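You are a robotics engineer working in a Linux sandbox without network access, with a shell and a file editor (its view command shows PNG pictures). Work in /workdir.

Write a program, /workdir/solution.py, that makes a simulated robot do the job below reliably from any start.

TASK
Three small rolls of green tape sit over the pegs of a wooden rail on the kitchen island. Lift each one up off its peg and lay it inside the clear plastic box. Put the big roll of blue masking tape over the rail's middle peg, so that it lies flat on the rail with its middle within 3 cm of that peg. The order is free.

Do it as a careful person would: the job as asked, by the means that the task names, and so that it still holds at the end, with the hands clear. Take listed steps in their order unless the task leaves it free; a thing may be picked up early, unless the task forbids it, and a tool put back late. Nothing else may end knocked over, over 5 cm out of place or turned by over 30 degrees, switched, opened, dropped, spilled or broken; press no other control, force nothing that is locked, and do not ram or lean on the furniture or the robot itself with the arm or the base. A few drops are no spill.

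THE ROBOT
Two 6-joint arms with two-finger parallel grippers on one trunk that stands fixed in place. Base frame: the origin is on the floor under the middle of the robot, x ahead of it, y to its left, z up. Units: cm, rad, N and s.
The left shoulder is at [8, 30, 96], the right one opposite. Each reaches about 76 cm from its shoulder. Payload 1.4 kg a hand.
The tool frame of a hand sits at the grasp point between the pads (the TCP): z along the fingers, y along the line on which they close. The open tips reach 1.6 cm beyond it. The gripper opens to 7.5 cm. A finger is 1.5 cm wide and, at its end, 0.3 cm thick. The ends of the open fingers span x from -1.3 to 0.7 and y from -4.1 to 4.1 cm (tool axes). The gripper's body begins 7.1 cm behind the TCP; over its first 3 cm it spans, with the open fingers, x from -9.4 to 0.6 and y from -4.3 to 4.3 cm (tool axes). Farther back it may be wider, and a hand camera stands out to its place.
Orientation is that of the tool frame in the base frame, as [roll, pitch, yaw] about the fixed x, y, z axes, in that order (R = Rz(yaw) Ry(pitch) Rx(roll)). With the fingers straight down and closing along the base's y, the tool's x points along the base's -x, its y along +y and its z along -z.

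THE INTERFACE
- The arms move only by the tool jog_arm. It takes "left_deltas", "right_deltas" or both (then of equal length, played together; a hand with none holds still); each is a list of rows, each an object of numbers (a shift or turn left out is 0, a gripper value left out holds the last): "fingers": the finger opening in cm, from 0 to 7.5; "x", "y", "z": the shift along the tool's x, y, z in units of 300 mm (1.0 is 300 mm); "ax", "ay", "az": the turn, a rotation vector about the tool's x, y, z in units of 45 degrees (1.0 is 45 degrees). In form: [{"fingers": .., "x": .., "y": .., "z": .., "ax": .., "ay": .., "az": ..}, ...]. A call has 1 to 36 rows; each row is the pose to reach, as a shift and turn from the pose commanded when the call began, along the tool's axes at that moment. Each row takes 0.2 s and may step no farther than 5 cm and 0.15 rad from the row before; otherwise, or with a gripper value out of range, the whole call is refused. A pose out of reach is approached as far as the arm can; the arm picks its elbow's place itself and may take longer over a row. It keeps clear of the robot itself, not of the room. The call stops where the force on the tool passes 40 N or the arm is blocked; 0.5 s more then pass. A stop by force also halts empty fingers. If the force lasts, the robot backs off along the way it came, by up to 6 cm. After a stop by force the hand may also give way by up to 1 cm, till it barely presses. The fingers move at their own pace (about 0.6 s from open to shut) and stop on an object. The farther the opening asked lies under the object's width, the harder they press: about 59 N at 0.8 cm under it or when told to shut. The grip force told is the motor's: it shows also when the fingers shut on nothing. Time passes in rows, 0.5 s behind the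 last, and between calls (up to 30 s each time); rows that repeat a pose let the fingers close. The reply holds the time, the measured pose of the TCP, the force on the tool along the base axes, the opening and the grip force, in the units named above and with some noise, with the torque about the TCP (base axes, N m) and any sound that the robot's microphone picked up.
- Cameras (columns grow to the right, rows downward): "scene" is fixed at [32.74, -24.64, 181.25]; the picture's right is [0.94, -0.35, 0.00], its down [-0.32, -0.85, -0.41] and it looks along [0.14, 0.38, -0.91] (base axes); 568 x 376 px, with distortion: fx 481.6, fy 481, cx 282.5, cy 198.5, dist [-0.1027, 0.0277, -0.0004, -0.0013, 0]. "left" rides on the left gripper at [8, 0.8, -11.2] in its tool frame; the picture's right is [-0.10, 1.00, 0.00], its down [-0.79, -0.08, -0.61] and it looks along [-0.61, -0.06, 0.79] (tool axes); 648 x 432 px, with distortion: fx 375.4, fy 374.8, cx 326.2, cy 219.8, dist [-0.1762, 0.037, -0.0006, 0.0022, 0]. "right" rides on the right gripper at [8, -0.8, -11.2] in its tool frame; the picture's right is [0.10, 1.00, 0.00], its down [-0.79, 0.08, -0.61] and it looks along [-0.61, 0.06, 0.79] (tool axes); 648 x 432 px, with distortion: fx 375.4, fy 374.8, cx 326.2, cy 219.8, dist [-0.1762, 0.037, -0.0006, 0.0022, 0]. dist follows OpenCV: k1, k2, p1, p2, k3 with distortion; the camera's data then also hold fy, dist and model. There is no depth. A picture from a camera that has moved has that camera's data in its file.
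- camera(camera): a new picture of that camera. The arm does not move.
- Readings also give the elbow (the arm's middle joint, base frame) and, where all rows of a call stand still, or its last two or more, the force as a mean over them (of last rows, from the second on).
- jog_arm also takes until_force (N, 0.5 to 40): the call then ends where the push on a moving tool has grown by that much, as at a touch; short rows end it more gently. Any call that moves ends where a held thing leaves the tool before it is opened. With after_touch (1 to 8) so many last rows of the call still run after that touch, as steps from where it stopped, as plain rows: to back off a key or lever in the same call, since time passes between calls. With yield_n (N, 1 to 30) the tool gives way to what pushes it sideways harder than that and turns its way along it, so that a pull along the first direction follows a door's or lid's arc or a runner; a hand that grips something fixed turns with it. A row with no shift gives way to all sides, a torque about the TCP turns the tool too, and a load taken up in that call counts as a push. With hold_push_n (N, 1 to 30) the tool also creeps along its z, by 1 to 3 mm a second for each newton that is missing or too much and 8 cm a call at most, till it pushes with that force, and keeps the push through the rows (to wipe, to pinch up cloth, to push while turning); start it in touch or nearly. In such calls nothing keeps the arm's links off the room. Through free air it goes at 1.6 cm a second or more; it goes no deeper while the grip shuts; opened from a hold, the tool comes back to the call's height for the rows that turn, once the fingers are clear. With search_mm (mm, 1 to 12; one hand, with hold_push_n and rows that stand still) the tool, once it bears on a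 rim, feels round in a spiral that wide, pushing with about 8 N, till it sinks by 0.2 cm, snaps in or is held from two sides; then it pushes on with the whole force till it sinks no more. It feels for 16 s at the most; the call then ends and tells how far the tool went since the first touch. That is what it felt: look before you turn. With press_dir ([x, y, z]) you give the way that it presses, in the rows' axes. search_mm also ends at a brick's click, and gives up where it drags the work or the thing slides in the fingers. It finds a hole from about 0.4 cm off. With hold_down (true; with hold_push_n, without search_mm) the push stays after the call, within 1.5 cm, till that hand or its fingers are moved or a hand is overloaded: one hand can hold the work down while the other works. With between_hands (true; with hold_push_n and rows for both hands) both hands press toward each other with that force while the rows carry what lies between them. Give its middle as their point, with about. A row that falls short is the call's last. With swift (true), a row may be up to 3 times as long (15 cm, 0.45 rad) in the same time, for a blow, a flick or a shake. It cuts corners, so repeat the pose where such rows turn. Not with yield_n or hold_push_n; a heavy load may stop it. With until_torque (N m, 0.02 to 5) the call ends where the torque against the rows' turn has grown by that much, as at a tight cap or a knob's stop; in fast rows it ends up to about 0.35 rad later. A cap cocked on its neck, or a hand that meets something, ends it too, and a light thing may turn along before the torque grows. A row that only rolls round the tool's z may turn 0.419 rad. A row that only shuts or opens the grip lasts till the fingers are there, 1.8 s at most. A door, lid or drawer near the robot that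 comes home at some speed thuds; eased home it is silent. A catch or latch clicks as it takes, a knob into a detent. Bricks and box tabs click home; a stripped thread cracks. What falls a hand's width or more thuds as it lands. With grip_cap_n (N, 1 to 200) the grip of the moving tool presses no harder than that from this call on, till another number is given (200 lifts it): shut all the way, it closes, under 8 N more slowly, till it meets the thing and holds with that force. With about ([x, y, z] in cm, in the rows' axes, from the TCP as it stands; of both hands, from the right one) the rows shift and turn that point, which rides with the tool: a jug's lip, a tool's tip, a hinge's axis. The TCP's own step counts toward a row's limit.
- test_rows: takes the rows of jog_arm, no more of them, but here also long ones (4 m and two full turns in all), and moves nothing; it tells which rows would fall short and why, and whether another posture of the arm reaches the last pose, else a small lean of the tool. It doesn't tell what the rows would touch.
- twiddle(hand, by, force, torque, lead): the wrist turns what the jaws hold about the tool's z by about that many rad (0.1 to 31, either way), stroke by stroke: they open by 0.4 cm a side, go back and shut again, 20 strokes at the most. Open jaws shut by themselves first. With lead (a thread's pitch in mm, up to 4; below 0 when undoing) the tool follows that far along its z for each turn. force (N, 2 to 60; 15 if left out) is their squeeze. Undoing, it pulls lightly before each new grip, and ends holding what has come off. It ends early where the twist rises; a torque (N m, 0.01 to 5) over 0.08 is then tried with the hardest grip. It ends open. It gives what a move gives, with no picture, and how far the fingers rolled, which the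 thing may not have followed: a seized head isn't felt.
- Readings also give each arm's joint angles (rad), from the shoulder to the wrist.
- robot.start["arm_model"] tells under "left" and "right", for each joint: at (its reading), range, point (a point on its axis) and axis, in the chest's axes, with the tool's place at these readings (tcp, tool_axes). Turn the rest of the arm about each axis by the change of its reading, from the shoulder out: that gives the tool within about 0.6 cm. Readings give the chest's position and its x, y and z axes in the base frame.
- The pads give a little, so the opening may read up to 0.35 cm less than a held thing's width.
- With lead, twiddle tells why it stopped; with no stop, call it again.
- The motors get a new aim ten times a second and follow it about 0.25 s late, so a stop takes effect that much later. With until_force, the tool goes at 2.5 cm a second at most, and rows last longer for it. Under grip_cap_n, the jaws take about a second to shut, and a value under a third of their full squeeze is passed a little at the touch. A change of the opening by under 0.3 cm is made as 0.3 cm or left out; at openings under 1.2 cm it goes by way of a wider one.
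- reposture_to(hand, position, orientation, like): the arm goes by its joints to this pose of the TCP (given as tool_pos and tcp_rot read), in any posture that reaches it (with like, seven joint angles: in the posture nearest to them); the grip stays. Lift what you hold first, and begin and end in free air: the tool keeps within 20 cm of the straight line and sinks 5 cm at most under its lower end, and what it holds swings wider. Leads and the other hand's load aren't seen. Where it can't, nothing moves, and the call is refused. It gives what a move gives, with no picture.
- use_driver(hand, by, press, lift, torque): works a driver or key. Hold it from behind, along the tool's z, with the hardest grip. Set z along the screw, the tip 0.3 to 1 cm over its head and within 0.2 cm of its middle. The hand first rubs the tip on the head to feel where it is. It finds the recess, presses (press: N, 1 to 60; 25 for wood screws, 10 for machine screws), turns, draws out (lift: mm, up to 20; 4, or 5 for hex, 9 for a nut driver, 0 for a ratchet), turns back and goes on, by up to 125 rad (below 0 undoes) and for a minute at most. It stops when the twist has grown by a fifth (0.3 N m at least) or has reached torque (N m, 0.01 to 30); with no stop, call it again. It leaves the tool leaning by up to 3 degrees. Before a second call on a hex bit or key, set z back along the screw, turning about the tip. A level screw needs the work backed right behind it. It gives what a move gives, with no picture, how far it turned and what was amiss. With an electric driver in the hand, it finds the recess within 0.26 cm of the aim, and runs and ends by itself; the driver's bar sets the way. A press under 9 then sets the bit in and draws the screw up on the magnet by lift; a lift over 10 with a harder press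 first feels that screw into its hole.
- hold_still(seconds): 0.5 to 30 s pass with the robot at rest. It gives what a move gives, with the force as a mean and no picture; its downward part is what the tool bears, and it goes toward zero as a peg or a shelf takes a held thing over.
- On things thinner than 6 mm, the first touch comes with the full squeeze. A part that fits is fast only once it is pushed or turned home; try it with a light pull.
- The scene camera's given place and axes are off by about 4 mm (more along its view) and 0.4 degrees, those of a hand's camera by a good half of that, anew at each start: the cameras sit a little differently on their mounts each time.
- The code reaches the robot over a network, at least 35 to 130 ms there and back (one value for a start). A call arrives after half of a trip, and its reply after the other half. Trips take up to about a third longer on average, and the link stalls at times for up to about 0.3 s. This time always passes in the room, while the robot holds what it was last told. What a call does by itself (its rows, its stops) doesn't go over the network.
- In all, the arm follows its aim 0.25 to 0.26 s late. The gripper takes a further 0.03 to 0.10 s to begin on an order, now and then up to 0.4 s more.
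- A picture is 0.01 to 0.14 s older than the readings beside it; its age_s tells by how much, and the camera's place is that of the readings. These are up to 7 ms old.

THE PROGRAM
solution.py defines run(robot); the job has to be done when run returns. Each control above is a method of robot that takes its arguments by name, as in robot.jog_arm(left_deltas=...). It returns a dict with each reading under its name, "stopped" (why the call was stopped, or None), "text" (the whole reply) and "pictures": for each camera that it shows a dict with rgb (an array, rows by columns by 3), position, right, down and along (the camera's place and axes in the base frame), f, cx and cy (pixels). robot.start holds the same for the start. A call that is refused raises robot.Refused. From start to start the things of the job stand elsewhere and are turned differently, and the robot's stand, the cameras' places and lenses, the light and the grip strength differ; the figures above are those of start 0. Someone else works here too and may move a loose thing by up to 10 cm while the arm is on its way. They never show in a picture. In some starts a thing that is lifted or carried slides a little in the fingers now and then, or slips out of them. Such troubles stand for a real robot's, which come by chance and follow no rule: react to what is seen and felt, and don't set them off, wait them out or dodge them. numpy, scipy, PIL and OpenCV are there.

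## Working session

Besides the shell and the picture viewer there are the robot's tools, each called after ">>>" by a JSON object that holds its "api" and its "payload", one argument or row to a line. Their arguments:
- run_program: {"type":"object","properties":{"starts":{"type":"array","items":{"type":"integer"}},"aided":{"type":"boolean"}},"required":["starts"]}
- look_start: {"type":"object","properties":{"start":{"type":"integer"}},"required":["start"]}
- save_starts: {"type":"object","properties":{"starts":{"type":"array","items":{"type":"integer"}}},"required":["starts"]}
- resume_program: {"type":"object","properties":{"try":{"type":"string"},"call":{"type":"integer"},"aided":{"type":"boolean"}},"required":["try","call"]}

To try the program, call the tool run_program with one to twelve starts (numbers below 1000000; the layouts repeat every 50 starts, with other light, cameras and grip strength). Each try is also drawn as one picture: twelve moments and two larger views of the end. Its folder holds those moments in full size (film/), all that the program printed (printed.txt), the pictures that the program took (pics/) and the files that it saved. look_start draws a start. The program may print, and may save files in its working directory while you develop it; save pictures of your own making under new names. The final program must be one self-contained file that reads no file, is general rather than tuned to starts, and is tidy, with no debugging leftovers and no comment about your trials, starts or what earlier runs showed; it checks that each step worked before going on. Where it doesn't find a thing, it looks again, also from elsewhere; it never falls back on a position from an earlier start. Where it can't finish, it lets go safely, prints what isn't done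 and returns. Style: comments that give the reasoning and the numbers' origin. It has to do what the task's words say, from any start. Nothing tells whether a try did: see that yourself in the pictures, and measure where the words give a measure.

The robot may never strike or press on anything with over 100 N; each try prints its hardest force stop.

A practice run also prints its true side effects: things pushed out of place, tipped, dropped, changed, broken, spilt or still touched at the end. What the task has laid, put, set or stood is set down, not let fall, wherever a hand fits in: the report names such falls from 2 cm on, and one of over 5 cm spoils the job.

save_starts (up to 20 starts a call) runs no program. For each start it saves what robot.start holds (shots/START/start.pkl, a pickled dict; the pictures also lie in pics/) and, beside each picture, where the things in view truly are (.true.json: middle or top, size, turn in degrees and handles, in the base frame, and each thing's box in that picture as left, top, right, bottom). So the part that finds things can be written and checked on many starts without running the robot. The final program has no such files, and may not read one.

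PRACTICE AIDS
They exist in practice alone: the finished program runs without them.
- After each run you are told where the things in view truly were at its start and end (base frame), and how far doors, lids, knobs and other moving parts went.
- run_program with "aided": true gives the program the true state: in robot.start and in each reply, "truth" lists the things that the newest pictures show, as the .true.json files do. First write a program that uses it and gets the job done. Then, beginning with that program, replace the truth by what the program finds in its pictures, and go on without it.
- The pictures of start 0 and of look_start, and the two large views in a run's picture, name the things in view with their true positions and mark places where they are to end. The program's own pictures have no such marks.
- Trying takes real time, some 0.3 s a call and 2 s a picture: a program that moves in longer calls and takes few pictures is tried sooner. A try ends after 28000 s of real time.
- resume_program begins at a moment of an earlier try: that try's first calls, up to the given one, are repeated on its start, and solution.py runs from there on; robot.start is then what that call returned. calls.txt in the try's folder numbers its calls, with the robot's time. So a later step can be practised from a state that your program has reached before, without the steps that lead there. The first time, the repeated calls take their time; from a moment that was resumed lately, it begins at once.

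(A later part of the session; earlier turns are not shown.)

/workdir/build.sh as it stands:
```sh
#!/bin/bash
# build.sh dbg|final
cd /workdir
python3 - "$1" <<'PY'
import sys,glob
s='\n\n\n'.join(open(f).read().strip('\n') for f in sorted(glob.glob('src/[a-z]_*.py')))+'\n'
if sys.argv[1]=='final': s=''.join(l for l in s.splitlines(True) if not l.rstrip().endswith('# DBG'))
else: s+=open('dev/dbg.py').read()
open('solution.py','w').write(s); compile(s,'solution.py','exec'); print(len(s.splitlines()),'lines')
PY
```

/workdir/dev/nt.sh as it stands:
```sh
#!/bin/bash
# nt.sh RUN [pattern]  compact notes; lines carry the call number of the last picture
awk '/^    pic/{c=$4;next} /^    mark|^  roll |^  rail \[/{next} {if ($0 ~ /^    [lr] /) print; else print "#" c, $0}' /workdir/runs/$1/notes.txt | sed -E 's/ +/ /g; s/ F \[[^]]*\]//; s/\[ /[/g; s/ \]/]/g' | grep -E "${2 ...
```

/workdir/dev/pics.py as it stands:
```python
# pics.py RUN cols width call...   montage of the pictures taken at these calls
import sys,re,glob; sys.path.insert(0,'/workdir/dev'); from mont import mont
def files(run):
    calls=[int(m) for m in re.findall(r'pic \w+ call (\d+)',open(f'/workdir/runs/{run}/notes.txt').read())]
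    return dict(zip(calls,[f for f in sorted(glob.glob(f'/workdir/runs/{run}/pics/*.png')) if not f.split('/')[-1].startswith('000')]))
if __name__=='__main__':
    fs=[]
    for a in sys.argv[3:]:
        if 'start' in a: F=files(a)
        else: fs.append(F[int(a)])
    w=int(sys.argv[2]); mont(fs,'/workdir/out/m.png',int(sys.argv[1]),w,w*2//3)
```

View /workdir/out/m.png

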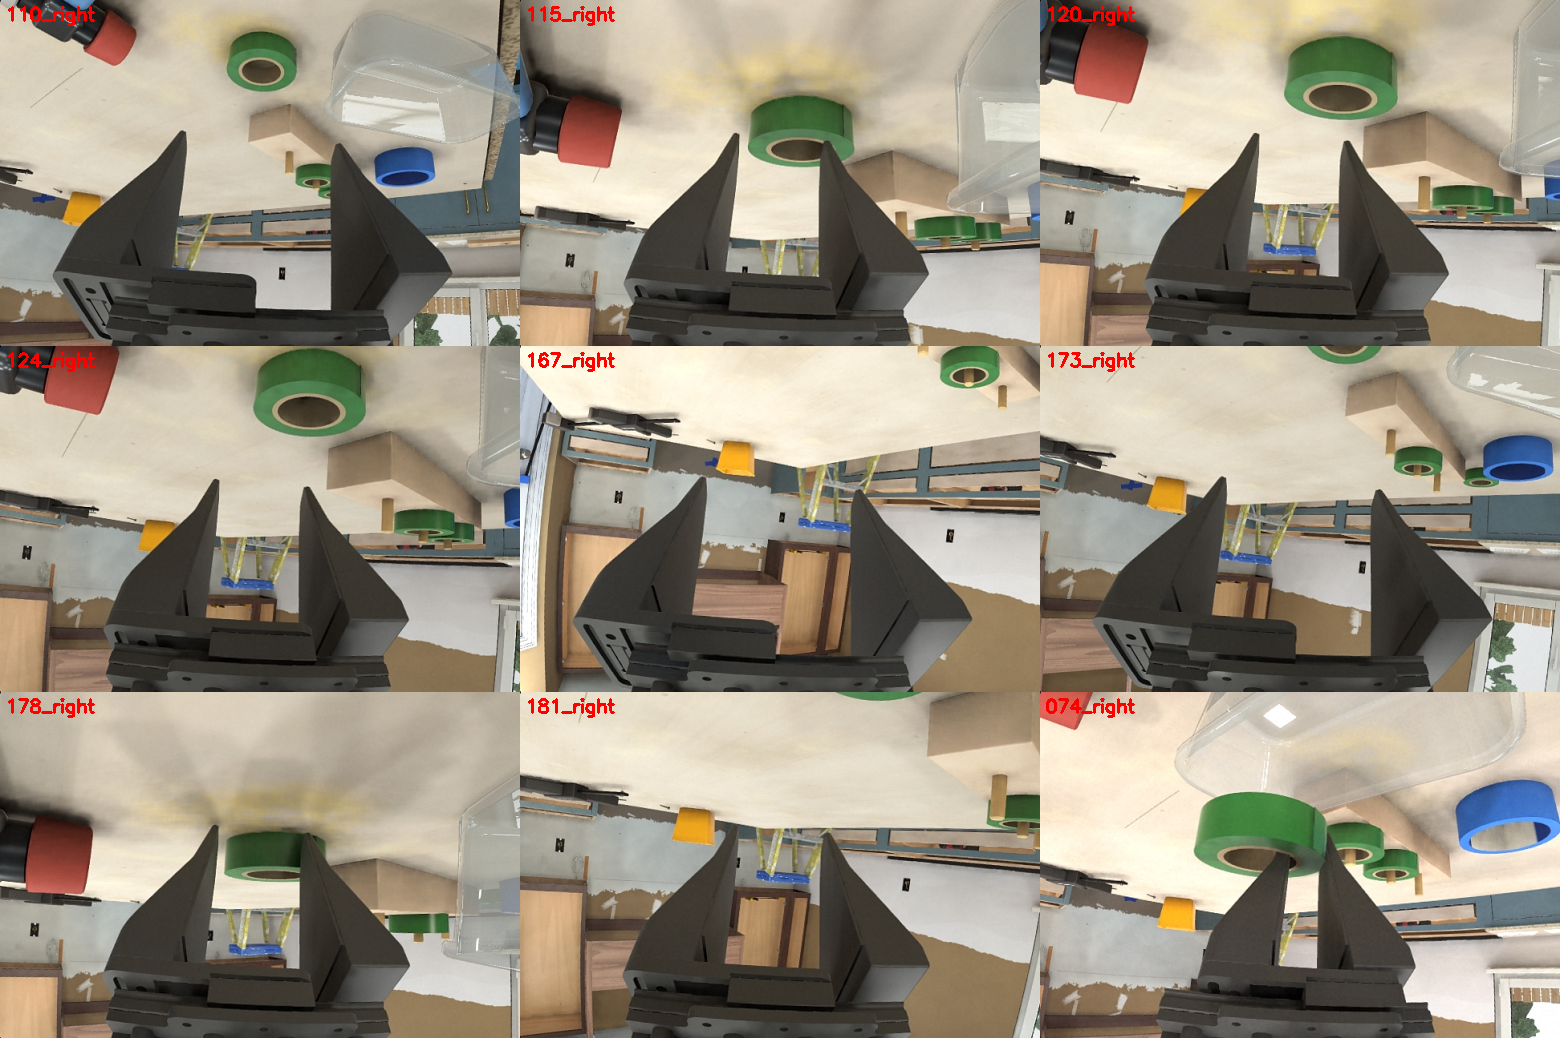

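```bash
cd /workdir; awk '/^    pic/{c=$4} {print "#" c, $0}' runs/023_start40/notes.txt | sed -E 's/ +/ /g; s/\[ /[/g; s/ \]/]/g' | awk '/^#85 TRUTH/{exit} 1' | grep -v -E 'stops so far|roll (green|blue)|boxes|rail \[|pic ' | cut -c1-170
```

```text
# l 12 at [30.7 30.07 99.23] lag [0.02 0.01 -0.27] F [-0.7 0.2 -1.8] gap 7.49 
# l 16 at [23.92 45.88 104.19] lag [-0.08 -0.12 0.19] F [1.2 0.1 2.2] gap 7.49 
# r 12 at [29.25 -37.69 99.29] lag [0. 0.08 -0.21] F [-0.6 0.9 -2.1] gap 7.49 
# r 16 at [23.94 -46. 104.2] lag [-0.06 -0. 0.2] F [-0.2 0. 1.8] gap 7.49 
#5 TRUTH insu [62.0, 17.7, 93.5] y-90 t0 | insu [62.0, 1.7, 93.5] y-90 t0 | insu [62.0, 9.7, 93.5] y-90 t0 | mask [51.0, 20.2, 90.6] y-105 t0 | dowe [62.0, 9.7, 90.7] y-9
#5 r 26 at [54.57 -4.69 102.67] lag [-0.06 -0.3 0.67] F [1. -0.7 2.6] gap 7.49 
#8 mark g [62.02 1.7 93.55] [-0.46 -1.13 -3.57] [0.13 0.05] 0.98
#8 mark g [62.08 17.68 93.55] [-0.71 -0.96 -4.53] [0.13 0.05] 0.89
#8 mark g [62.05 9.69 93.55] [-0.6 -1.07 -4.04] [0.13 0.05] 0.89
#8 mark b [51.1 20.24 90.65] [-1.17 -1.37 -3.2] [0.13 0.06] 1.00
#8 learn 3.41 [0.99 0.99 1. 0.99] [0.52 -6.72 9.29 -10.27 0.82 0.34] [-1.31 0.01 -0.13]
#8 confirm [62.12 1.67 93.6] [0.09 -0.04 0.05] [0. 0.] 0.98
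#8 TAKE right green roll [62.02 1.7 93.55] cost 1.46 hold [-0.78 0. 0.85] pitch 60.00 az 39.50 goal [60. -12. 88.85]
#8 r 11 at [61.65 1.1 99.42] lag [0.13 -0.08 0.3] F [-7.4 -2.6 -1.] gap 7.49 
#8 r 2 at [60.89 0.93 97.25] lag [-0.21 -0.18 -0.32] F [-9.2 -4.1 -2.6] gap 7.49 
#8 r 2 at [61.91 1.37 98.63] lag [0.07 -0.05 0.32] F [0.7 0.8 0.5] gap 7.49 
#13 mark g [62.02 1.7 93.55] [0.75 0.06 0.74] [0.01 0.] 0.90
#13 mark g [62.08 17.68 93.55] [0.68 0.37 0.72] [-0.01 -0.02] 0.66
#13 mark g [62.05 9.69 93.55] [-0.61 -1.27 1.04] [0.05 0.01] 0.47
#13 learn 2.39 [0.95 0.96] [0.63 -6.31 9.48 -10.41 0.97 0.23] [-1.9 -0.2 -0.2]
#13 confirm [62.13 1.61 93.66] [0.02 -0.05 0.06] [0.01 0.01] 0.90
#13 r 4 at [61.32 1.22 96.44] lag [0.07 0.15 0.76] F [-0.8 -0.2 1.3] gap 7.49 
#13 r 6 at [61.05 0.93 94.81] lag [-0.04 0.13 1.08] F [-0.5 -0.2 1.5] gap 7.49 
#13 r 2 at [61.03 0.91 94.2] lag [-0.06 0.11 0.77] F [-1.5 -0.6 1.] gap 7.49 
#13 r 2 at [61.62 1.2 94.2] lag [-0.11 0.12 0.48] F [-6.5 -1.6 -0.4] gap 7.49 
#13 r 2 at [61.61 1.19 94.26] lag [-0.05 0.18 0.22] F [-2.9 0.2 -0.3] gap 7.49 
#13 grasp miss [0.11 0. -0.25]
#13 r 7 at [61.57 1.14 94.24] lag [-0.08 0.14 0.21] F [2.3 1.7 0.] gap 6.05 
#13 r 6 at [62.35 1.54 96.42] lag [-0.46 0. -2.3] F [14.5 7.8 1.4] gap 6.05 
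#13 r 4 at [62.2 1.44 100.63] lag [0. 0. -0.65] F [8.4 4.6 -0.5] gap 6.05 
#23 hold [-0.13 0.01 0.26] [0.01 -0.] 1.00 gap 6.05
#23 LAY [60. -12. 88.85] cost 1.34 tilt 10.00 az 38.72
#23 r 11 at [59.26 -12.45 98.91] lag [-0.34 -0.07 -0.49] F [-7.4 -1. -2.4] gap 6.05 
#26 mark g [62.08 17.68 93.55] [0.34 3.73 -0.78] [-0.03 -0.03] 0.58
#26 mark g [62.05 9.69 93.55] [-0.4 0.19 -0.24] [0.01 0.01] 0.83
#26 learn 0.72 [0.99] [0.58 -6.2 9.24 -10.82 1.11 0.35] [-1.92 -0.28 -0.19]
#26 hold [-0.02 0.03 0.04] [-0. 0.] 1.00 gap 6.05
#26 r 2 at [59.85 -12.41 99.73] lag [-0.17 -0.1 -0.24] F [-4.4 -0.8 -2.2] gap 6.05 
#26 r 2 at [59.71 -12.4 99.48] lag [-0.01 -0.1 -0.19] F [2. 0.5 0.1] gap 6.05 
#26 r 4 at [59.11 -12.48 97.22] lag [-0.11 -0.1 -0.4] F [-0.9 0.1 -0.7] gap 6.05 
#26 r 4 at [59.27 -12.49 96.16] lag [-0.08 -0.15 0.55] F [0.8 -0.1 1.4] gap 6.05 
#26 r 4 at [59.27 -12.37 94.29] lag [-0.13 -0.08 0.69] F [0.2 -0.1 1.7] gap 6.05 
#26 r 4 at [59.33 -12.43 92.25] lag [-0.13 -0.07 0.64] F [4. -0.1 1.8] gap 6.05 
#26 r 6 at [59.62 -12.36 90.83] lag [0.16 0.01 0.74] F [2.1 -0.4 2.] gap 6.05 
#26 r 2 at [59.66 -12.38 90.82] lag [0.21 -0.02 0.9] F [-1.5 -0.1 1.7] gap 6.05 
#26 r 2 at [59.71 -12.34 90.82] lag [0.26 0.02 1.05] F [-2.8 -0.8 1.] gap 6.05 
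#26 r 2 at [59.92 -12.28 90.84] lag [0.46 0.08 1.22] F [-6.8 -1.3 -0.2] gap 6.05 
#26 r 2 at [59.94 -12.29 90.85] lag [0.5 0.07 1.41] F [-6.2 -1.7 0.7] gap 6.05 
#26 r 2 at [59.94 -12.29 90.85] lag [0.52 0.07 1.59] F [-5.7 -1.8 2.8] gap 6.05 
#26 r 2 at [60.19 -12.2 90.87] lag [0.76 0.16 1.78] F [-2.3 -0.9 1.7] gap 6.01 
#26 lay miss [0.58 -0.2 0.01] lag [0.76 0.16 1.78]
#26 r 2 at [60.39 -12.11 91.08] lag [0.21 0.08 0.62] F [3. -0.3 1.3] gap 6.01 
#26 r 5 at [60.38 -12.12 91.04] lag [0.19 0.07 0.58] F [0.7 0.4 0.3] gap 7.49 
#26 r 10 at [61.94 -11.83 97.51] lag [-0.39 -0.04 -1.5] F [11.7 2.6 1.8] gap 7.49 
#26 r 4 at [62.05 -11.89 101.55] lag [0.27 0.04 0.4] F [11.4 1.2 2.6] gap 7.49 
#26 r 25 at [23.6 -45.72 103.39] lag [-0.39 0.29 -0.52] F [-2.3 0.8 -3.7] gap 7.49 
#45 TRUTH insu [62.0, 17.7, 93.5] y-90 t0 | insu [61.4, -11.7, 89.7] y-91 t0 | insu [62.0, 9.7, 93.5] y-90 t0 | mask [51.0, 20.2, 90.6] y-105 t0 | dowe [62.0, 9.7, 90.7] 
#45 r 21 at [54.09 -16.41 103.33] lag [0.52 -0.53 1.19] F [6.2 0. 4.3] gap 7.49 
#48 mark g [61.31 -11.68 89.8] [0.36 0.1 0.04] [0. 0.01] 0.99
#48 mark g [62.05 9.69 93.55] [0.19 0.25 -0.06] [0.01 -0.] 0.95
#48 mark g [62.08 17.68 93.55] [0.22 0.47 -0.18] [0. 0.] 0.83
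#48 learn 0.75 [0.99 0.99 0.99] [0.47 -6.24 9.11 -10.71 1.06 0.5] [-2.24 -0.34 -0.3]
#48 confirm [61.37 -11.72 89.83] [0.06 -0.03 0.03] [0. 0.] 0.99
#48 TAKE right green roll [61.31 -11.68 89.8] cost 0.86 hold [-0.67 -2.3 1.06] pitch 45.00 az 28.32 goal [42.17 -6.16 89.2]
#48 !! stopped in row 11 (right hand): the arm was blocked; the commanded pose is now the measured one
#48 r 11 at [61.48 -14.83 96.09] lag [-0.78 -0.84 -3.08] F [1.6 -0.2 -0.7] gap 4.18 stopped in row 11 (right hand): the arm was blocked; the commanded pose is now the mea
#48 r 3 at [61.14 -14.38 95.76] lag [0.73 -0.02 1.5] F [-10.2 -2.4 -3.6] gap 4.18 
#48 r 2 at [62.54 -13.93 94.88] lag [1.11 0.02 1.96] F [-13.2 -3.6 -2.2] gap 4.18 
#53 mark g [61.31 -11.68 89.8] [0.92 0.22 0.64] [0.01 0.01] 0.98
#53 mark g [62.05 9.69 93.55] [0.85 0.37 0.59] [0.01 0.01] 0.68
#53 mark g [62.08 17.68 93.55] [1.67 -1.37 0.12] [0.08 -0.08] 0.47
#53 learn 2.50 [0.96 0.98] [0.27 -5.63 8.79 -10.96 0.72 0.37] [-3.23 -0.49 -0.55]
#53 confirm [61.43 -11.68 89.86] [0.06 0.03 0.02] [0.01 0.] 0.99
#53 r 2 at [62.03 -13.98 94.05] lag [0.72 -0.04 1.15] F [10.1 1. 2.3] gap 4.18 
#53 r 2 at [61.49 -14.08 94.02] lag [0.45 -0.05 0.81] F [-11.6 -3. -2.5] gap 4.18 
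#57 mark g [61.31 -11.68 89.8] [0.18 0.01 0.1] [0.01 0.] 0.99
#57 mark g [62.05 9.69 93.55] [-0.16 -0.38 0.26] [0.01 -0.03] 0.83
#57 mark g [62.08 17.68 93.55] [-0.54 0.78 0.04] [0.02 0.02] 0.44
#57 learn 1.06 [0.97 0.91] [0.3 -5.61 8.81 -11.15 1.14 0.42] [-3.44 -0.38 -0.62]
#57 confirm [61.41 -11.64 89.82] [-0.03 0.04 -0.03] [0.01 0.01] 0.99
#57 r 4 at [61.42 -14. 92.88] lag [0.53 0.05 1.76] F [-8.5 -2. -1.5] gap 4.18 
#57 r 7 at [61.87 -13.98 91.14] lag [0.76 0.1 2.04] F [-1.5 0. 1.2] gap 4.18 
#57 grasp miss [-0.03 0.03 0.26]
#57 r 7 at [61.79 -13.9 90.99] lag [0.7 0.18 1.89] F [-1.3 -0.1 0.9] gap 1.51 
#57 !! right hand out of reach, approached as far as the arm can: row 6 (row 6: the arm can't take that pose from this posture; short by 1.0 cm and 0.0 rad)
#57 r 10 at [62.54 -13.7 93.82] lag [-0.6 -0.02 -3.79] F [3.5 0.8 -1.9] gap 1.51 SHORT
#57 r 7 at [62.48 -13.79 101.22] lag [0.36 0.02 1.57] F [8.1 1.5 2.3] gap 1.51 
#64 hold [0.01 -0.06 -0.49] [0.01 -0.] 0.99 gap 1.51
#64 LAY [42.17 -6.16 89.2] cost 0.42 tilt 10.00 az 43.54
#64 !! stopped in row 15 (right hand): the arm was blocked (hand on something outside); the commanded pose is now the measured one
#64 r 15 at [41.22 -10.79 103.85] lag [0.83 0.11 2.3] F [-4.7 -1.8 -4.7] gap 1.48 stopped in row 15 (right hand): the arm was blocked (hand on something outside); the com
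#67 mark g [62.05 9.69 93.55] [-1.02 0.77 -0.3] [0.02 -0.01] 0.00
#67 hold [0.08 0.01 0.26] [-0.04 -0.03] 1.00 gap 1.48
#67 box seen [0. 0. 0.] 0.00 0.00
#68 box from above [0.76 0.82 -0.22] 0.19
#68 TROUBLE the box isn't where it was expected
#69 LAY [56. -12. 88.85] cost 0.44 tilt 0.00 az 29.80
#69 r 12 at [56.38 -14.14 100.97] lag [-0.14 0.11 1.3] F [4.3 0.7 4.2] gap 1.48 
#72 mark g [62.05 9.7 93.55] [-0.85 -0.42 -0.7] [0. 0.] 0.93
#72 mark g [62.08 17.68 93.55] [-0.74 -0.23 -0.78] [0. 0.] 0.81
#72 learn 0.90 [0.99 1.] [0.38 -5.61 8.49 -11.36 1.49 1.23] [-3.2 -0.12 -0.42]
#72 hold [-0.02 -0.03 -0.07] [0. 0.] 1.00 gap 1.48
#72 r 2 at [55.87 -14.39 98.34] lag [-0.65 0.01 -0.28] F [-3.1 -0.2 -1.9] gap 1.48 
#72 r 2 at [56.97 -14.2 100.09] lag [-0.4 -0.03 0.04] F [8.8 2.7 1.9] gap 1.48 
#72 r 4 at [56.04 -14.44 97.35] lag [-0.38 -0.1 -0.62] F [1.8 1.1 -1.3] gap 1.48 
#72 r 4 at [56.11 -14.34 96.01] lag [-0.26 -0.11 0.05] F [3.1 1.2 0.7] gap 1.48 
#72 r 4 at [56.06 -14.33 94.64] lag [-0.29 -0.12 0.7] F [0.7 0.4 0.4] gap 1.48 
#72 r 4 at [56.12 -14.3 92.32] lag [-0.4 -0.14 0.43] F [-3.7 -0.6 -1.3] gap 1.48 
#72 r 5 at [56.31 -14.3 91.31] lag [-0.28 -0.15 0.77] F [0.2 -0.4 1.] gap 1.48 
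#72 r 2 at [56.19 -14.32 90.99] lag [-0.34 -0.15 0.82] F [-1. 0.3 1.7] gap 1.48 
#72 lay miss [-0.28 0.07 -0.25] lag [-0.34 -0.15 0.82]
#72 r 2 at [56.15 -14.35 90.94] lag [-0.18 -0.1 0.31] F [1.8 1.1 0.8] gap 1.48 
#72 r 5 at [56.14 -14.36 90.93] lag [-0.2 -0.11 0.31] F [0.6 -0.4 -0.2] gap 2.59 
#72 r 10 at [58.35 -13.77 100.31] lag [0.16 0.04 0.96] F [6.9 1.8 4.] gap 2.59 
#72 r 24 at [23.63 -45.8 104.39] lag [-0.39 0.22 0.43] F [-4. 1.4 -4.4] gap 7.49 
```

```bash
cd /workdir; sed -n 86,104p runs/023_start40/calls.txt; cat > solution.py <<'E'
import numpy as np, cv2
np.set_printoptions(precision=2, suppress=True, linewidth=200)
def spot(rgb):
    f=rgb.astype(np.float32); m=((f[...,1]-0.7*f[...,0]-0.3*f[...,2])/(f.max(2)+25)>0.15).astype(np.uint8)
    n,l,s,c=cv2.connectedComponentsWithStats(m)
    if n<2: return None
    k=1+np.argmax(s[1:,4]); return c[k], s[k,4]
def snap(robot,n):
    for i in range(n):
        r=robot.camera(camera='right'); p=r['pictures']['right']
        print(r.get('t'), np.array(p['position']), np.array(p['along'])*57.3, np.array(r.get('right_joint angles',[0]))*57.3, r.get('right_contact_force'), spot(p['rgb']))
def run(robot):
    s=robot.start
    print(s['t'], s['right_tool_pos'], np.array(s['right_joint angles'])*57.3)
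    snap(robot,22)
    for i in range(8):
        r=robot.hold_still(seconds=0.5); print('hold', r['t'], r['right_tool_pos'], np.array(r['right_joint angles'])*57.3, r['right_contact_force'])
    snap(robot,8)
E
```

```text
86 157.4 s jog_arm
87 158.8 s hold_still
88 158.9 s camera
89 162.1 s jog_arm
90 163.5 s jog_arm
91 164.5 s jog_arm
92 165.9 s hold_still
93 166.0 s camera
94 167.7 s jog_arm
95 168.7 s jog_arm
96 170.1 s hold_still
97 170.2 s camera
98 171.7 s jog_arm
99 172.8 s jog_arm
100 174.2 s hold_still
101 174.3 s camera
102 176.0 s jog_arm
103 177.2 s jog_arm
104 178.8 s jog_arm
```

>>> {"api": "resume_program", "payload": {
  "try": "023_start40",
  "call": 91
}}

```text
start 40: the program ran to its end; ended at 177 s after 38 calls; force stops 0; side effects: none; picture: runs/024_start40/film.png
truly, at the start (base frame, cm): insulating tape middle [62.0, 17.7, 93.5], turned -90.0 degrees; food box top [43.1, -9.6, 89.2], turned 106.0 degrees; insulating tape middle [62.0, 1.7, 93.5], turned -90.0 degrees; insulating tape middle [62.0, 9.7, 93.5], turned -90.0 degrees; masking tape roll middle [51.0, 20.2, 90.6], turned -105.0 degrees; dowelled rail middle [62.0, 9.7, 90.7], turned -90.0 degrees; food box middle [43.1, -9.6, 91.8], turned 106.0 degrees; soft-face mallet middle [50.5, -26.8, 90.6], turned 0.0 degrees; dowel 1 middle [62.0, 17.7, 93.8], slid to 0.0 (shut -0.1, open 1.5); dowel 2 middle [62.0, 9.7, 93.8], slid to 0.0 (shut -0.1, open 1.5); dowel 3 middle [62.0, 1.7, 93.8], slid to 0.0 (shut -0.1, open 1.5)
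truly, at the end (base frame, cm): insulating tape middle [62.0, 17.7, 93.5], turned -90.0 degrees; food box top [44.8, -5.5, 89.2], turned 133.0 degrees; insulating tape middle [59.8, -11.3, 89.7], turned -97.0 degrees; insulating tape middle [62.0, 9.7, 93.5], turned -90.0 degrees; masking tape roll middle [51.0, 20.2, 90.6], turned -105.0 degrees; dowelled rail middle [62.0, 9.7, 90.7], turned -90.0 degrees; soft-face mallet middle [50.5, -26.8, 90.6], turned 0.0 degrees; food box middle [44.8, -5.5, 91.8], turned 133.0 degrees; dowel 3 middle [62.0, 1.7, 93.8], slid to 0.0 (shut -0.1, open 1.5); dowel 2 middle [62.0, 9.7, 93.8], slid to 0.0 (shut -0.1, open 1.5); dowel 1 middle [62.0, 17.7, 93.8], slid to 0.0 (shut -0.1, open 1.5)
truly, parts that move: dowel 1 slides from -1 (shut) to 15 (open) mm: 0 at the start, 0 to 0 on the way, 0 at the end; dowel 2 slides from -1 (shut) to 15 (open) mm: 0 at the start, 0 to 0 on the way, 0 at the end; dowel 3 slides from -1 (shut) to 15 (open) mm: 0 at the start, 0 to 0 on the way, 0 at the end
.09]), np.int32(7512))
None [ 48.6  -21.53  97.22] [ 42.85  30.64 -22.55] [0.] None (array([349.67, 157.06]), np.int32(7511))
None [ 48.6  -21.53  97.22] [ 42.85  30.64 -22.55] [0.] None (array([349.66, 156.99]), np.int32(7505))
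None [ 48.6  -21.53  97.22] [ 42.85  30.64 -22.55] [0.] None (array([349.67, 156.97]), np.int32(7508))
None [ 48.6  -21.53  97.22] [ 42.85  30.64 -22.55] [0.] None (array([349.58, 156.94]), np.int32(7524))
None [ 48.6  -21.53  97.22] [ 42.85  30.64 -22.54] [0.] None (array([349.62, 156.9 ]), np.int32(7509))
None [ 48.6  -21.53  97.22] [ 42.85  30.64 -22.54] [0.] None (array([349.69, 156.86]), np.int32(7506))
None [ 48.61 -21.53  97.22] [ 42.85  30.64 -22.54] [0.] None (array([349.67, 156.84]), np.int32(7523))
None [ 48.61 -21.53  97.22] [ 42.85  30.64 -22.54] [0.] None (array([349.64, 156.8 ]), np.int32(7539))
hold 168.3 [58.66, -14.31, 91.32] [ 14.32  51.51   0.    47.39  53.8   79.13 -12.2 ] [-7.6, -2.4, -3.0]
hold 169.4 [58.67, -14.3, 91.33] [ 14.32  51.51   0.    47.39  53.8   79.13 -12.2 ] [-6.9, -1.9, -2.0]
hold 170.5 [58.68, -14.29, 91.34] [ 14.32  51.51   0.    47.39  53.8   79.13 -12.2 ] [-7.1, -1.8, -2.5]
hold 171.6 [58.69, -14.29, 91.36] [ 14.32  51.51   0.    47.39  53.8   79.13 -12.2 ] [-7.3, -2.2, -2.0]
hold 172.7 [58.69, -14.28, 91.37] [ 14.32  51.51   0.    47.33  53.8   79.13 -12.2 ] [-6.7, -2.3, -2.4]
hold 173.8 [58.7, -14.28, 91.37] [ 14.32  51.51   0.    47.33  53.8   79.13 -12.2 ] [-7.3, -2.2, -2.6]
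hold 174.8 [58.71, -14.26, 91.39] [ 14.32  51.51   0.    47.33  53.8   79.13 -12.2 ] [-6.6, -2.0, -2.0]
hold 175.9 [58.72, -14.25, 91.4] [ 14.32  51.51   0.    47.33  53.8   79.13 -12.2 ] [-6.1, -2.7, -1.9]
None [ 48.64 -21.48  97.28] [ 42.89  30.71 -22.38] [0.] None (array([349.61, 153.82]), np.int32(7625))
None [ 48.64 -21.48  97.28] [ 42.89  30.71 -22.38] [0.] None (array([349.61, 153.8 ]), np.int32(7627))
None [ 48.64 -21.48  97.28] [ 42.89  30.71 -22.38] [0.] None (array([349.7 , 153.73]), np.int32(7633))
None [ 48.65 -21.48  97.28] [ 42.89  30.71 -22.38] [0.] None (array([349.64, 153.74]), np.int32(7636))
None [ 48.65 -21.48  97.28] [ 42.89  30.71 -22.37] [0.] None (array([349.61, 153.67]), np.int32(7627))
None [ 48.65 -21.48  97.28] [ 42.89  30.71 -22.37] [0.] None (array([349.65, 153.64]), np.int32(7628))
None [ 48.65 -21.48  97.28] [ 42.89  30.71 -22.37] [0.] None (array([349.65, 153.59]), np.int32(7637))
None [ 48.65 -21.47  97.28] [ 42.89  30.72 -22.36] [0.] None (array([349.65, 153.55]), np.int32(7626))
```

```bash
cd /workdir; head -18 runs/024_start40/printed.txt | cut -c1-160; cat runs/024_start40/calls.txt | sed -n 88,100p; python3 - <<'E'
import pickle,glob
f=sorted(glob.glob('/workdir/shots/*/start.pkl'))[0]
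s=pickle.load(open(f,'rb')); print(s['text'][:1500]); print(s['arm_model']['right'])
E
```

```text
164.5 [58.49, -14.38, 91.22] [ 14.32  51.51   0.    47.5   54.21  79.13 -12.2 ]
None [ 48.46 -21.57  97.15] [ 42.67  30.6  -22.94] [0.] None (array([342.86, 169.99]), np.int32(6784))
None [ 48.58 -21.54  97.21] [ 42.83  30.63 -22.61] [0.] None (array([347.46, 162.18]), np.int32(7229))
None [ 48.59 -21.54  97.21] [ 42.84  30.63 -22.58] [0.] None (array([349.35, 158.41]), np.int32(7454))
None [ 48.59 -21.54  97.21] [ 42.84  30.63 -22.58] [0.] None (array([349.72, 157.57]), np.int32(7493))
None [ 48.59 -21.54  97.21] [ 42.84  30.63 -22.58] [0.] None (array([349.63, 157.51]), np.int32(7496))
None [ 48.59 -21.54  97.21] [ 42.84  30.63 -22.58] [0.] None (array([349.68, 157.45]), np.int32(7495))
None [ 48.6  -21.54  97.21] [ 42.84  30.63 -22.57] [0.] None (array([349.69, 157.45]), np.int32(7489))
None [ 48.6  -21.54  97.21] [ 42.84  30.63 -22.57] [0.] None (array([349.65, 157.37]), np.int32(7500))
None [ 48.6  -21.54  97.21] [ 42.84  30.63 -22.56] [0.] None (array([349.73, 157.34]), np.int32(7493))
None [ 48.6  -21.53  97.21] [ 42.84  30.63 -22.56] [0.] None (array([349.65, 157.26]), np.int32(7500))
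None [ 48.6  -21.53  97.21] [ 42.84  30.63 -22.56] [0.] None (array([349.67, 157.23]), np.int32(7509))
None [ 48.6  -21.53  97.21] [ 42.84  30.63 -22.56] [0.] None (array([349.68, 157.16]), np.int32(7498))
None [ 48.6  -21.53  97.21] [ 42.84  30.64 -22.56] [0.] None (array([349.72, 157.13]), np.int32(7501))
None [ 48.6  -21.53  97.22] [ 42.84  30.64 -22.55] [0.] None (array([349.61, 157.09]), np.int32(7512))
None [ 48.6  -21.53  97.22] [ 42.85  30.64 -22.55] [0.] None (array([349.67, 157.06]), np.int32(7511))
None [ 48.6  -21.53  97.22] [ 42.85  30.64 -22.55] [0.] None (array([349.66, 156.99]), np.int32(7505))
None [ 48.6  -21.53  97.22] [ 42.85  30.64 -22.55] [0.] None (array([349.67, 156.97]), np.int32(7508))
88 158.9 s camera
89 162.1 s jog_arm
90 163.5 s jog_arm
91 164.5 s jog_arm
92 164.6 s camera
93 164.8 s camera
94 164.9 s camera
95 165.0 s camera
96 165.1 s camera
97 165.3 s camera
98 165.4 s camera
99 165.5 s camera
100 165.6 s camera
t: 0.0
left_tool_pos: [30.26, 30.12, 88.82]
left_tcp_rot: [3.134, -0.012, 3.138]
left_contact_force: [-0.1, 0.6, 0.1]
left_moment: [0.02, -0.01, -0.02]
left_finger_gap: 7.49
left_finger_force: 0.1
left_joint angles: [0.0, 0.134, 0.0, 2.058, 0.962, 1.578, -0.003]
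left_elbow: [11.49, 29.99, 122.2]
right_tool_pos: [29.84, -24.73, 88.49]
right_tcp_rot: [-3.131, 0.0, -3.136]
right_contact_force: [0.4, 0.1, 0.0]
right_moment: [-0.04, 0.03, 0.04]
right_finger_gap: 7.49
right_finger_force: 0.1
right_joint angles: [0.192, 0.131, 0.0, 2.072, 0.939, 1.581, 0.185]
right_elbow: [11.4, -28.99, 122.2]
chest position: [-0.01, 0.0, 96.0]
chest axes: [[1.0, 0.0, 0.0], [0.0, 1.0, 0.0], [0.0, 0.0, 1.0]]
{'at': [0.19164, 0.13142, 0.0, 2.07188, 0.93951, 1.58144, 0.18553], 'range': [[-2.58309, 3.01942], [-1.53589, 2.05949], [0.0, 0.0], [0.03491, 3.05433], [-1.53589, 1.53589], [0.03491, 3.10669], [-2.05949, 2.05949]], 'point': [[6.0, -30.0, -4.09], [7.96, -29.62, 0.0], [7.96, -29.62, 0.0], [11.36, -28.96, 26.17], [34.24, -24.52, 16.53], [38.11, -23.77, 9.12], [34.23, -24.56, 5.6]], 'axis': [[0.0, 0.0, 1.0], [-0.1904, 0.9817, 0.0], [0.0, 0.0, 0.0], [-0.1904, 0.9817, 0.0], [-0.1904, 0.9817, 0.0], [-0.9817, -0.1904, 0.0013], [0.0008, -0.0108, -0.9999]], 'slides': [False, False, False, False, False, False, False], 'tcp': [29.84, -24.73, -7.51], 'tool_axes': [[-1.0, -0.006, -0.0007], [-0.006, 0.9999, -0.0108], [0.0008, -0.0108, -0.9999]]}
```

```bash
cd /workdir; sed -n 136,147p runs/023_start40/calls.txt; for r in runs/01[789]_start* runs/023_start*; do echo -n "$(basename $r):$(grep -c '!! stopped' $r/notes.txt) "; done; cat > solution.py <<'E'
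import numpy as np, cv2
np.set_printoptions(precision=2, suppress=True, linewidth=200)
def spot(rgb):
    f=rgb.astype(np.float32); m=((f[...,2]-f[...,1])/(f.max(2)+25)>0.2).astype(np.uint8); m[200:]=0
    n,l,s,c=cv2.connectedComponentsWithStats(m)
    if n<2: return None
    k=1+np.argmax(s[1:,4]); return c[k].round(1).tolist(), int(s[k,4])
def snap(robot,n):
    for i in range(n):
        r=robot.camera(camera='right'); p=r['pictures']['right']
        print(np.array(p['position']), round(float(np.degrees(np.arcsin(p['along'][2]))),2), p.get('age_s'), spot(p['rgb']))
def run(robot):
    s=robot.start
    print(s['t'], s['right_tool_pos'], np.array(s['right_joint angles'])*57.3)
    snap(robot,30)
E
```

```text
136 245.9 s jog_arm
137 247.3 s hold_still
138 247.4 s camera
139 253.3 s jog_arm
140 253.4 s camera
141 260.2 s jog_arm
142 261.6 s hold_still
143 261.6 s camera
144 264.6 s jog_arm
145 266.2 s jog_arm
146 267.6 s hold_still
147 267.7 s camera
017_start14:0 017_start15:0 017_start16:1 017_start17:0 017_start19:0 017_start22:0 017_start39:0 017_start7:0 018_start23:0 018_start24:0 018_start25:0 018_start26:0 018_start27:0 018_start28:0 018_start30:1 018_start31:0 018_start32:0 018_start33:0 018_start34:0 018_start35:0 019_start24:0 019_start36:0 019_start37:0 019_start38:0 019_start40:1 019_start41:0 019_start42:1 019_start43:0 019_start44:0 019_start45:0 019_start47:2 019_start49:0 023_start10:1 023_start24:0 023_start40:7 023_start47:0 023_start48:0 023_start49:0 
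```

>>> {"api": "resume_program", "payload": {
  "try": "023_start40",
  "call": 141
}}

```text
start 40: the program ran to its end; ended at 264 s after 30 calls; force stops 0; side effects: none; picture: runs/025_start40/film.png
truly, at the start (base frame, cm): insulating tape middle [62.0, 17.7, 93.5], turned -90.0 degrees; food box top [43.1, -9.6, 89.2], turned 106.0 degrees; insulating tape middle [62.0, 1.7, 93.5], turned -90.0 degrees; insulating tape middle [62.0, 9.7, 93.5], turned -90.0 degrees; masking tape roll middle [51.0, 20.2, 90.6], turned -105.0 degrees; dowelled rail middle [62.0, 9.7, 90.7], turned -90.0 degrees; food box middle [43.1, -9.6, 91.8], turned 106.0 degrees; soft-face mallet middle [50.5, -26.8, 90.6], turned 0.0 degrees; dowel 1 middle [62.0, 17.7, 93.8], slid to 0.0 (shut -0.1, open 1.5); dowel 2 middle [62.0, 9.7, 93.8], slid to 0.0 (shut -0.1, open 1.5); dowel 3 middle [62.0, 1.7, 93.8], slid to 0.0 (shut -0.1, open 1.5)
truly, at the end (base frame, cm): insulating tape middle [58.0, 30.2, 89.7], turned -67.0 degrees; food box top [44.8, -5.5, 89.2], turned 133.0 degrees; insulating tape middle [59.8, -11.3, 89.7], turned -97.0 degrees; insulating tape middle [62.0, 9.7, 93.5], turned -90.0 degrees; masking tape roll middle [51.0, 20.2, 90.6], turned -105.0 degrees; dowelled rail middle [62.0, 9.7, 90.7], turned -90.0 degrees; soft-face mallet middle [50.5, -26.8, 90.6], turned 0.0 degrees; food box middle [44.8, -5.5, 91.8], turned 133.0 degrees; dowel 3 middle [62.0, 1.7, 93.8], slid to 0.0 (shut -0.1, open 1.5); dowel 2 middle [62.0, 9.7, 93.8], slid to 0.0 (shut -0.1, open 1.5); dowel 1 middle [62.0, 17.7, 93.8], slid to 0.0 (shut -0.1, open 1.5)
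truly, parts that move: dowel 1 slides from -1 (shut) to 15 (open) mm: 0 at the start, 0 to 0 on the way, 0 at the end; dowel 2 slides from -1 (shut) to 15 (open) mm: 0 at the start, 0 to 0 on the way, 0 at the end; dowel 3 slides from -1 (shut) to 15 (open) mm: 0 at the start, 0 to 0 on the way, 0 at the end
260.2 [56.55, -17.13, 101.09] [  9.4   49.68   0.    28.82  75.01  67.5  -27.62]
[ 48.2  -26.92 105.86] -18.09 0.139 ([611.8, 101.7], 4254)
[ 48.17 -26.92 105.86] -18.16 0.114 ([612.3, 104.8], 4188)
[ 48.28 -26.9  105.84] -17.91 0.134 ([612.5, 106.8], 4161)
[ 48.36 -26.9  105.86] -17.67 0.111 ([612.9, 109.2], 4117)
[ 48.45 -26.86 105.84] -17.49 0.132 ([612.4, 111.8], 4146)
[ 48.41 -26.87 106.03] -17.07 0.119 ([611.1, 115.7], 4230)
[ 48.4  -26.88 106.2 ] -16.73 0.14 ([609.3, 119.0], 4343)
[ 48.44 -26.86 106.29] -16.59 0.137 ([607.1, 122.9], 4482)
[ 48.47 -26.87 106.33] -16.47 0.124 ([605.6, 126.3], 4545)
[ 48.46 -26.87 106.32] -16.49 0.122 ([603.6, 129.8], 4569)
[ 48.46 -26.87 106.31] -16.52 0.119 ([600.0, 134.6], 4485)
[ 48.46 -26.87 106.32] -16.5 0.139 ([597.3, 138.2], 4448)
[ 48.46 -26.87 106.32] -16.51 0.114 ([593.3, 143.7], 4360)
[ 48.46 -26.86 106.32] -16.51 0.134 ([590.6, 147.3], 4334)
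[ 48.46 -26.86 106.32] -16.51 0.111 ([587.4, 152.0], 4261)
[ 48.45 -26.86 106.31] -16.52 0.109 ([584.3, 156.6], 4197)
[ 48.45 -26.86 106.32] -16.51 0.12 ([579.7, 163.6], 4114)
[ 48.44 -26.86 106.29] -16.59 0.13 ([577.4, 167.1], 4078)
[ 48.39 -26.87 106.18] -16.82 0.141 ([575.2, 170.8], 4033)
[ 48.39 -26.87 106.18] -16.82 0.118 ([573.3, 173.6], 3993)
[ 48.39 -26.87 106.18] -16.82 0.138 ([573.3, 173.6], 3987)
[ 48.39 -26.87 106.18] -16.82 0.136 ([573.3, 173.6], 3991)
[ 48.39 -26.87 106.18] -16.82 0.113 ([573.3, 173.6], 3994)
[ 48.39 -26.87 106.18] -16.82 0.133 ([573.3, 173.6], 3994)
[ 48.39 -26.87 106.18] -16.82 0.111 ([573.3, 173.6], 3993)
[ 48.39 -26.87 106.18] -16.82 0.131 ([573.3, 173.6], 3992)
[ 48.39 -26.87 106.18] -16.82 0.129 ([573.3, 173.6], 3993)
[ 48.39 -26.87 106.18] -16.82 0.116 ([573.2, 173.6], 3996)
[ 48.39 -26.87 106.18] -16.82 0.136 ([573.2, 173.6], 3994)
[ 48.39 -26.87 106.18] -16.83 0.114 ([573.2, 173.6], 3992)
```

```bash
cd /workdir; dev/nt.sh 019_start40 | grep -v -E 'stops so far' | cut -c1-200 | tail -45; grep -h '!!' runs/0{17,18,19,23}_start*/notes.txt | sed -E 's/[0-9]+(\.[0-9]+)?/N/g' | sort | uniq -c | sort -rn | head -20; ls runs/023_start40
```

```text
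 r 2 at [62.31 1.53 97.81] lag [-0.27 0.14 -1.67] gap 7.49 
 r 2 at [61.69 1.15 99.33] lag [-0.17 0.11 -0.42] gap 7.49 
#17 learn 3.23 [0.96 0.98] [0.77 -5.47 8.53 -10.11 1.11 0.46] [-2.68 -0.5 -0.65]
#17 confirm [62.19 1.77 93.61] [-0.31 -0.07 -0.11] [0.01 0.] 0.95
 r 4 at [61.44 1.2 98.09] lag [-0.11 0.11 1.02] gap 7.49 
 r 4 at [61.46 1.17 95.85] lag [-0.04 0.08 0.81] gap 7.49 
 r 5 at [61.25 1.15 94.75] lag [-0.11 0.08 1.12] gap 7.49 
 r 2 at [61.31 1.14 94.34] lag [-0.02 0.08 0.99] gap 7.49 
 r 2 at [61.42 1.19 93.8] lag [-0.25 -0.05 0.36] gap 7.49 
 r 2 at [61.65 1.31 94.08] lag [-0.25 -0.05 -0.02] gap 7.49 
 r 2 at [61.79 1.33 94.27] lag [-0.11 -0.02 -0.24] gap 7.49 
#17 grasp miss [0.19 -0.08 -0.2]
 r 7 at [61.78 1.38 94.38] lag [-0.1 0.03 -0.13] gap 5.98 
#17 !! stopped in row 6 (right hand): the arm was blocked; the commanded pose is now the measured one
 r 6 at [63.01 2.06 101.15] lag [-0.04 0.15 1.67] gap 5.98 stopped in row 6 (right hand): the arm was blocked; the commanded pose is now the measured one SHORT
#27 hold [-0.7 0.02 -0.2] [0.02 -0.] 1.00 gap 5.98
#27 LAY [60. -12. 88.85] cost 1.17 tilt 10.00 az 38.72
 r 11 at [59.56 -12.09 98.18] lag [-0.63 -0.08 -1.54] gap 5.98 
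#29 learn 0.97 [0.99] [0.66 -5.39 8.22 -10.6 1. 0.47] [-2.73 -0.57 -0.56]
#29 hold [0.06 -0.01 -0.24] [0. -0.] 1.00 gap 5.98
 r 2 at [60.57 -11.89 100.14] lag [-0.29 0.03 -1.55] gap 5.98 
 r 2 at [60.24 -12.12 99.8] lag [-0.15 -0.04 -1.82] gap 5.98 
 r 4 at [59.04 -12.33 96.61] lag [-0.76 -0.24 -2.85] gap 5.98 
 r 4 at [59.96 -12.08 96.4] lag [-0.37 -0.2 -1.11] gap 5.98 
 r 4 at [59.85 -12.2 94.65] lag [-0.41 -0.33 -0.81] gap 5.98 
 r 4 at [59.71 -12.16 92.76] lag [-0.49 -0.4 -0.7] gap 5.98 
 r 5 at [59.86 -12.08 91.32] lag [-0.51 -0.41 -0.69] gap 5.98 
#29 lay miss [-0.16 0.09 -0.33] lag [-0.51 -0.41 -0.69]
 r 2 at [59.94 -12.19 90.98] lag [-0.06 -0.26 -0.67] gap 5.98 
 r 5 at [59.67 -12.25 90.5] lag [-0.33 -0.32 -1.12] gap 7.49 
 r 10 at [61.78 -11.67 98.47] lag [-0.28 -0.17 -2.23] gap 7.49 
 r 3 at [61.71 -11.76 100.42] lag [0.04 -0.06 -1.38] gap 7.49 
 r 25 at [23.94 -45.85 103.95] lag [-0.08 0.13 -0.02] gap 7.49 
#43 boxes 1.97/0.98 0.67/0.25 0.74/0.35
#43 TRUTH insu [62.0, 17.7, 93.5] y-90 t0 | insu [61.2, -11.8, 89.7] y-94 t0 | insu [62.0, 9.7, 93.5] y-90 t0 | mask [51.0, 20.2, 90.6] y-105 t0 | dowe [62.0, 9.7, 90.7] y-90 t0 | food [43.1, -9.6, 91
 r 21 at [53.16 -16.2 101.83] lag [-0.18 -0.19 -0.14] gap 7.49 
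#45 learn 2.99 [0.99 0.99 0.99] [0.66 -5.72 7.66 -12.73 1.05 0.76] [-2.75 -0.65 0.19]
#45 confirm [61.13 -11.85 89.68] [0. -0.04 -0.12] [-0. 0.] 1.00
#45 TAKE right green roll [61.13 -11.81 89.8] cost 0.88 hold [-0.67 -2.3 1.06] pitch 45.00 az 28.26 goal [42.19 -6.17 89.2]
 r 10 at [61.3 -14.37 96.48] lag [-0.65 -0.26 -2.62] gap 4.18 
 r 3 at [60.7 -14.47 96.81] lag [-0.07 -0.19 -0.16] gap 4.18 
 r 3 at [61.67 -14.15 95.02] lag [0.13 -0.14 0.77] gap 4.18 
#49 learn 6.30 [0.91 0.96 0.93] [0.62 -4.95 8.62 -10.99 1.72 1.1] [-4.06 -0.53 -0.27]
#49 confirm [64.11 -11.25 91.83] [2.98 0.6 2.15] [0.44 0.39] 0.39
#49 TROUBLE the green roll isn't where it was expected
    228     !! stops so far: N
      7     !! stopped in row N (right hand): the arm was blocked; the commanded pose is now the measured one
      6     !! right hand out of reach, approached as far as the arm can: row N (row N: the arm can't take that pose from this posture; short by N cm and N rad)
      5     !! stopped in row N (left hand): the held thing left the tool; the commanded pose is now the measured one
      2     !! right hand out of reach, approached as far as the arm can: row N (row N: the arm is stretched; short by N cm and N rad)
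      1     !! stopped in row N (right hand): the held thing left the tool; the commanded pose is now the measured one
      1     !! stopped in row N (right hand): the arm was blocked (hand on something outside); the commanded pose is now the measured one
      1     !! left hand out of reach, approached as far as the arm can: row N (row N: the arm is stretched; short by N cm and N rad)
      1     !! heard: thud, thud, thud, thud
      1     !! heard: thud
calls.txt
film
film.png
notes.txt
pics
printed.txt
solution.py
views.pkl
```

View /workdir/runs/023_start40/film.png

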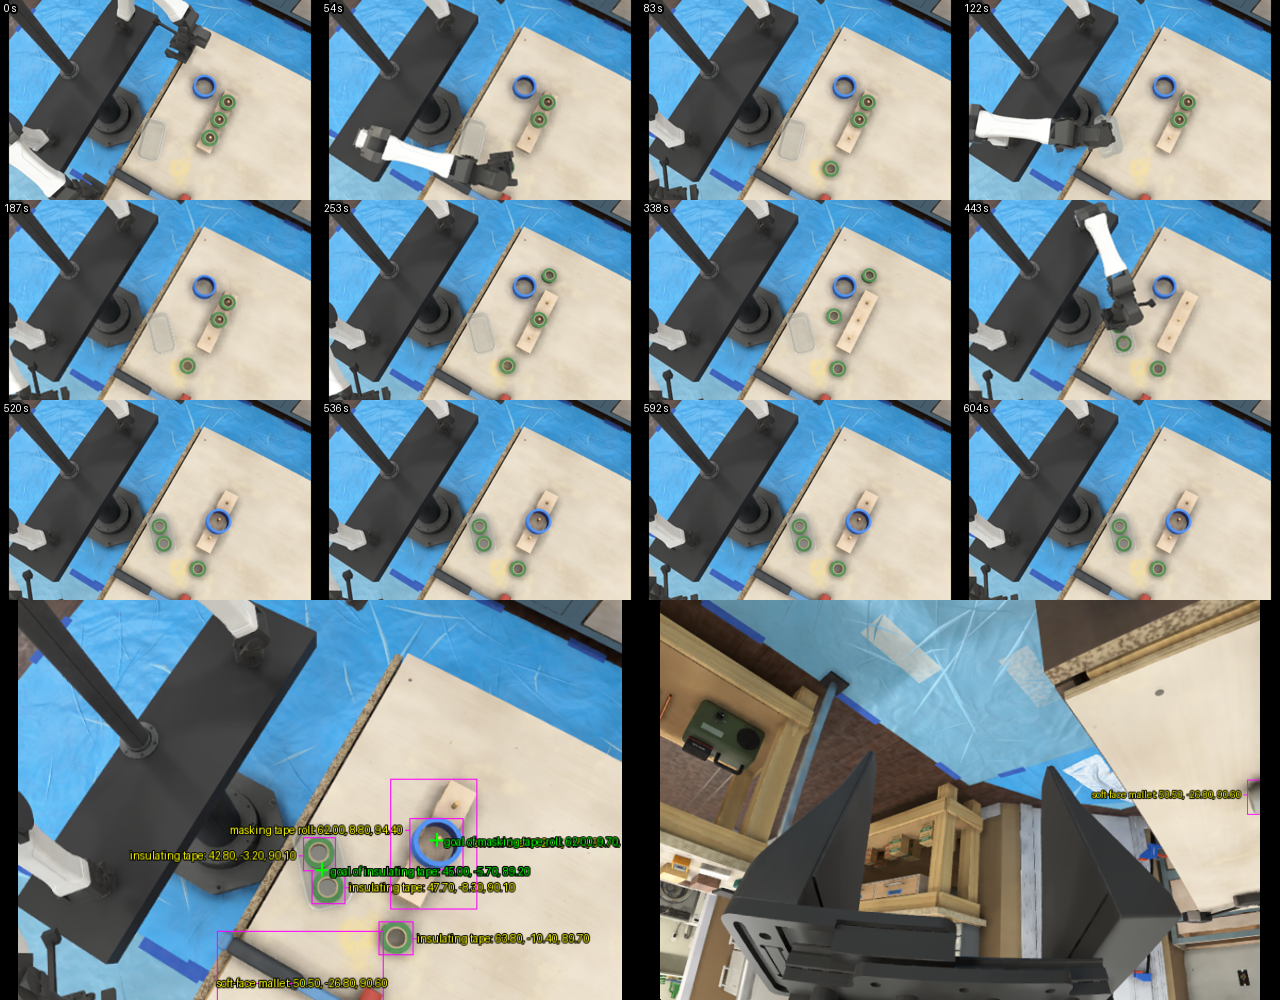

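```bash
cd /workdir; ./build.sh dbg; cat dev/lib.py | head -60; ls runs/025_start40/pics | head -8; cat runs/025_start40/pics/$(ls runs/025_start40/pics | grep json | sed -n 4p)
```

```text
1727 lines
import pickle,glob,sys,os
import numpy as np
np.set_printoptions(precision=2, suppress=True, linewidth=200)
def note(*a): pass
for f in sorted(glob.glob('/workdir/src/[a-z]_*.py')): exec(compile(open(f).read(),f,'exec'))
class Fake:
    def __init__(s,start): s.start=start
def things(tr,n): return [x for x in tr if x['name']==n and 'centre' in x]
import json,time
def load_pic(path):
    p=json.load(open(path[:-4]+'.json')); p['rgb']=cv2.imread(path)[...,::-1]; return View(p)
sys.path.insert(0,'/workdir/dev')
from pics import files as _files
def hand_view(run,call):
    pos,ax,n,c=[x for x in pickle.load(open(f'runs/{run}/views.pkl','rb')) if x[2]==call][0]
    v=load_pic(_files(run)[call]); v.position,v.axes=pos,ax
    c['rolls']=[Sighting(GREEN if n[0]=='g' else BLUE,p,a,1) for n,p,a in c['rolls']]
    for k in ('rail','box'): c[k]=c[k] and Place(*c[k])
    return v,c
def draw(im,v,s,col,k=1):
    for p in v.project(roll_outline(s.roll,s.centre,s.axis,v.position)[0]): cv2.circle(im,tuple(np.round(p*k).astype(int).tolist()),2,col,-1)
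175_right.json
175_right.png
176_right.json
176_right.png
177_right.json
177_right.png
178_right.json
178_right.png
{"position": [48.36, -26.9, 105.86], "right": [-0.7508, 0.6595, 0.0364], "down": [0.2265, 0.2053, 0.9521], "along": [0.6206, 0.723, -0.3035], "f": 375.4, "cx": 326.2, "cy": 219.8, "fy": 374.8, "dist": [-0.1762, 0.037, -0.0006, 0.0022, 0], "model": "radial", "age_s": 0.111}
```

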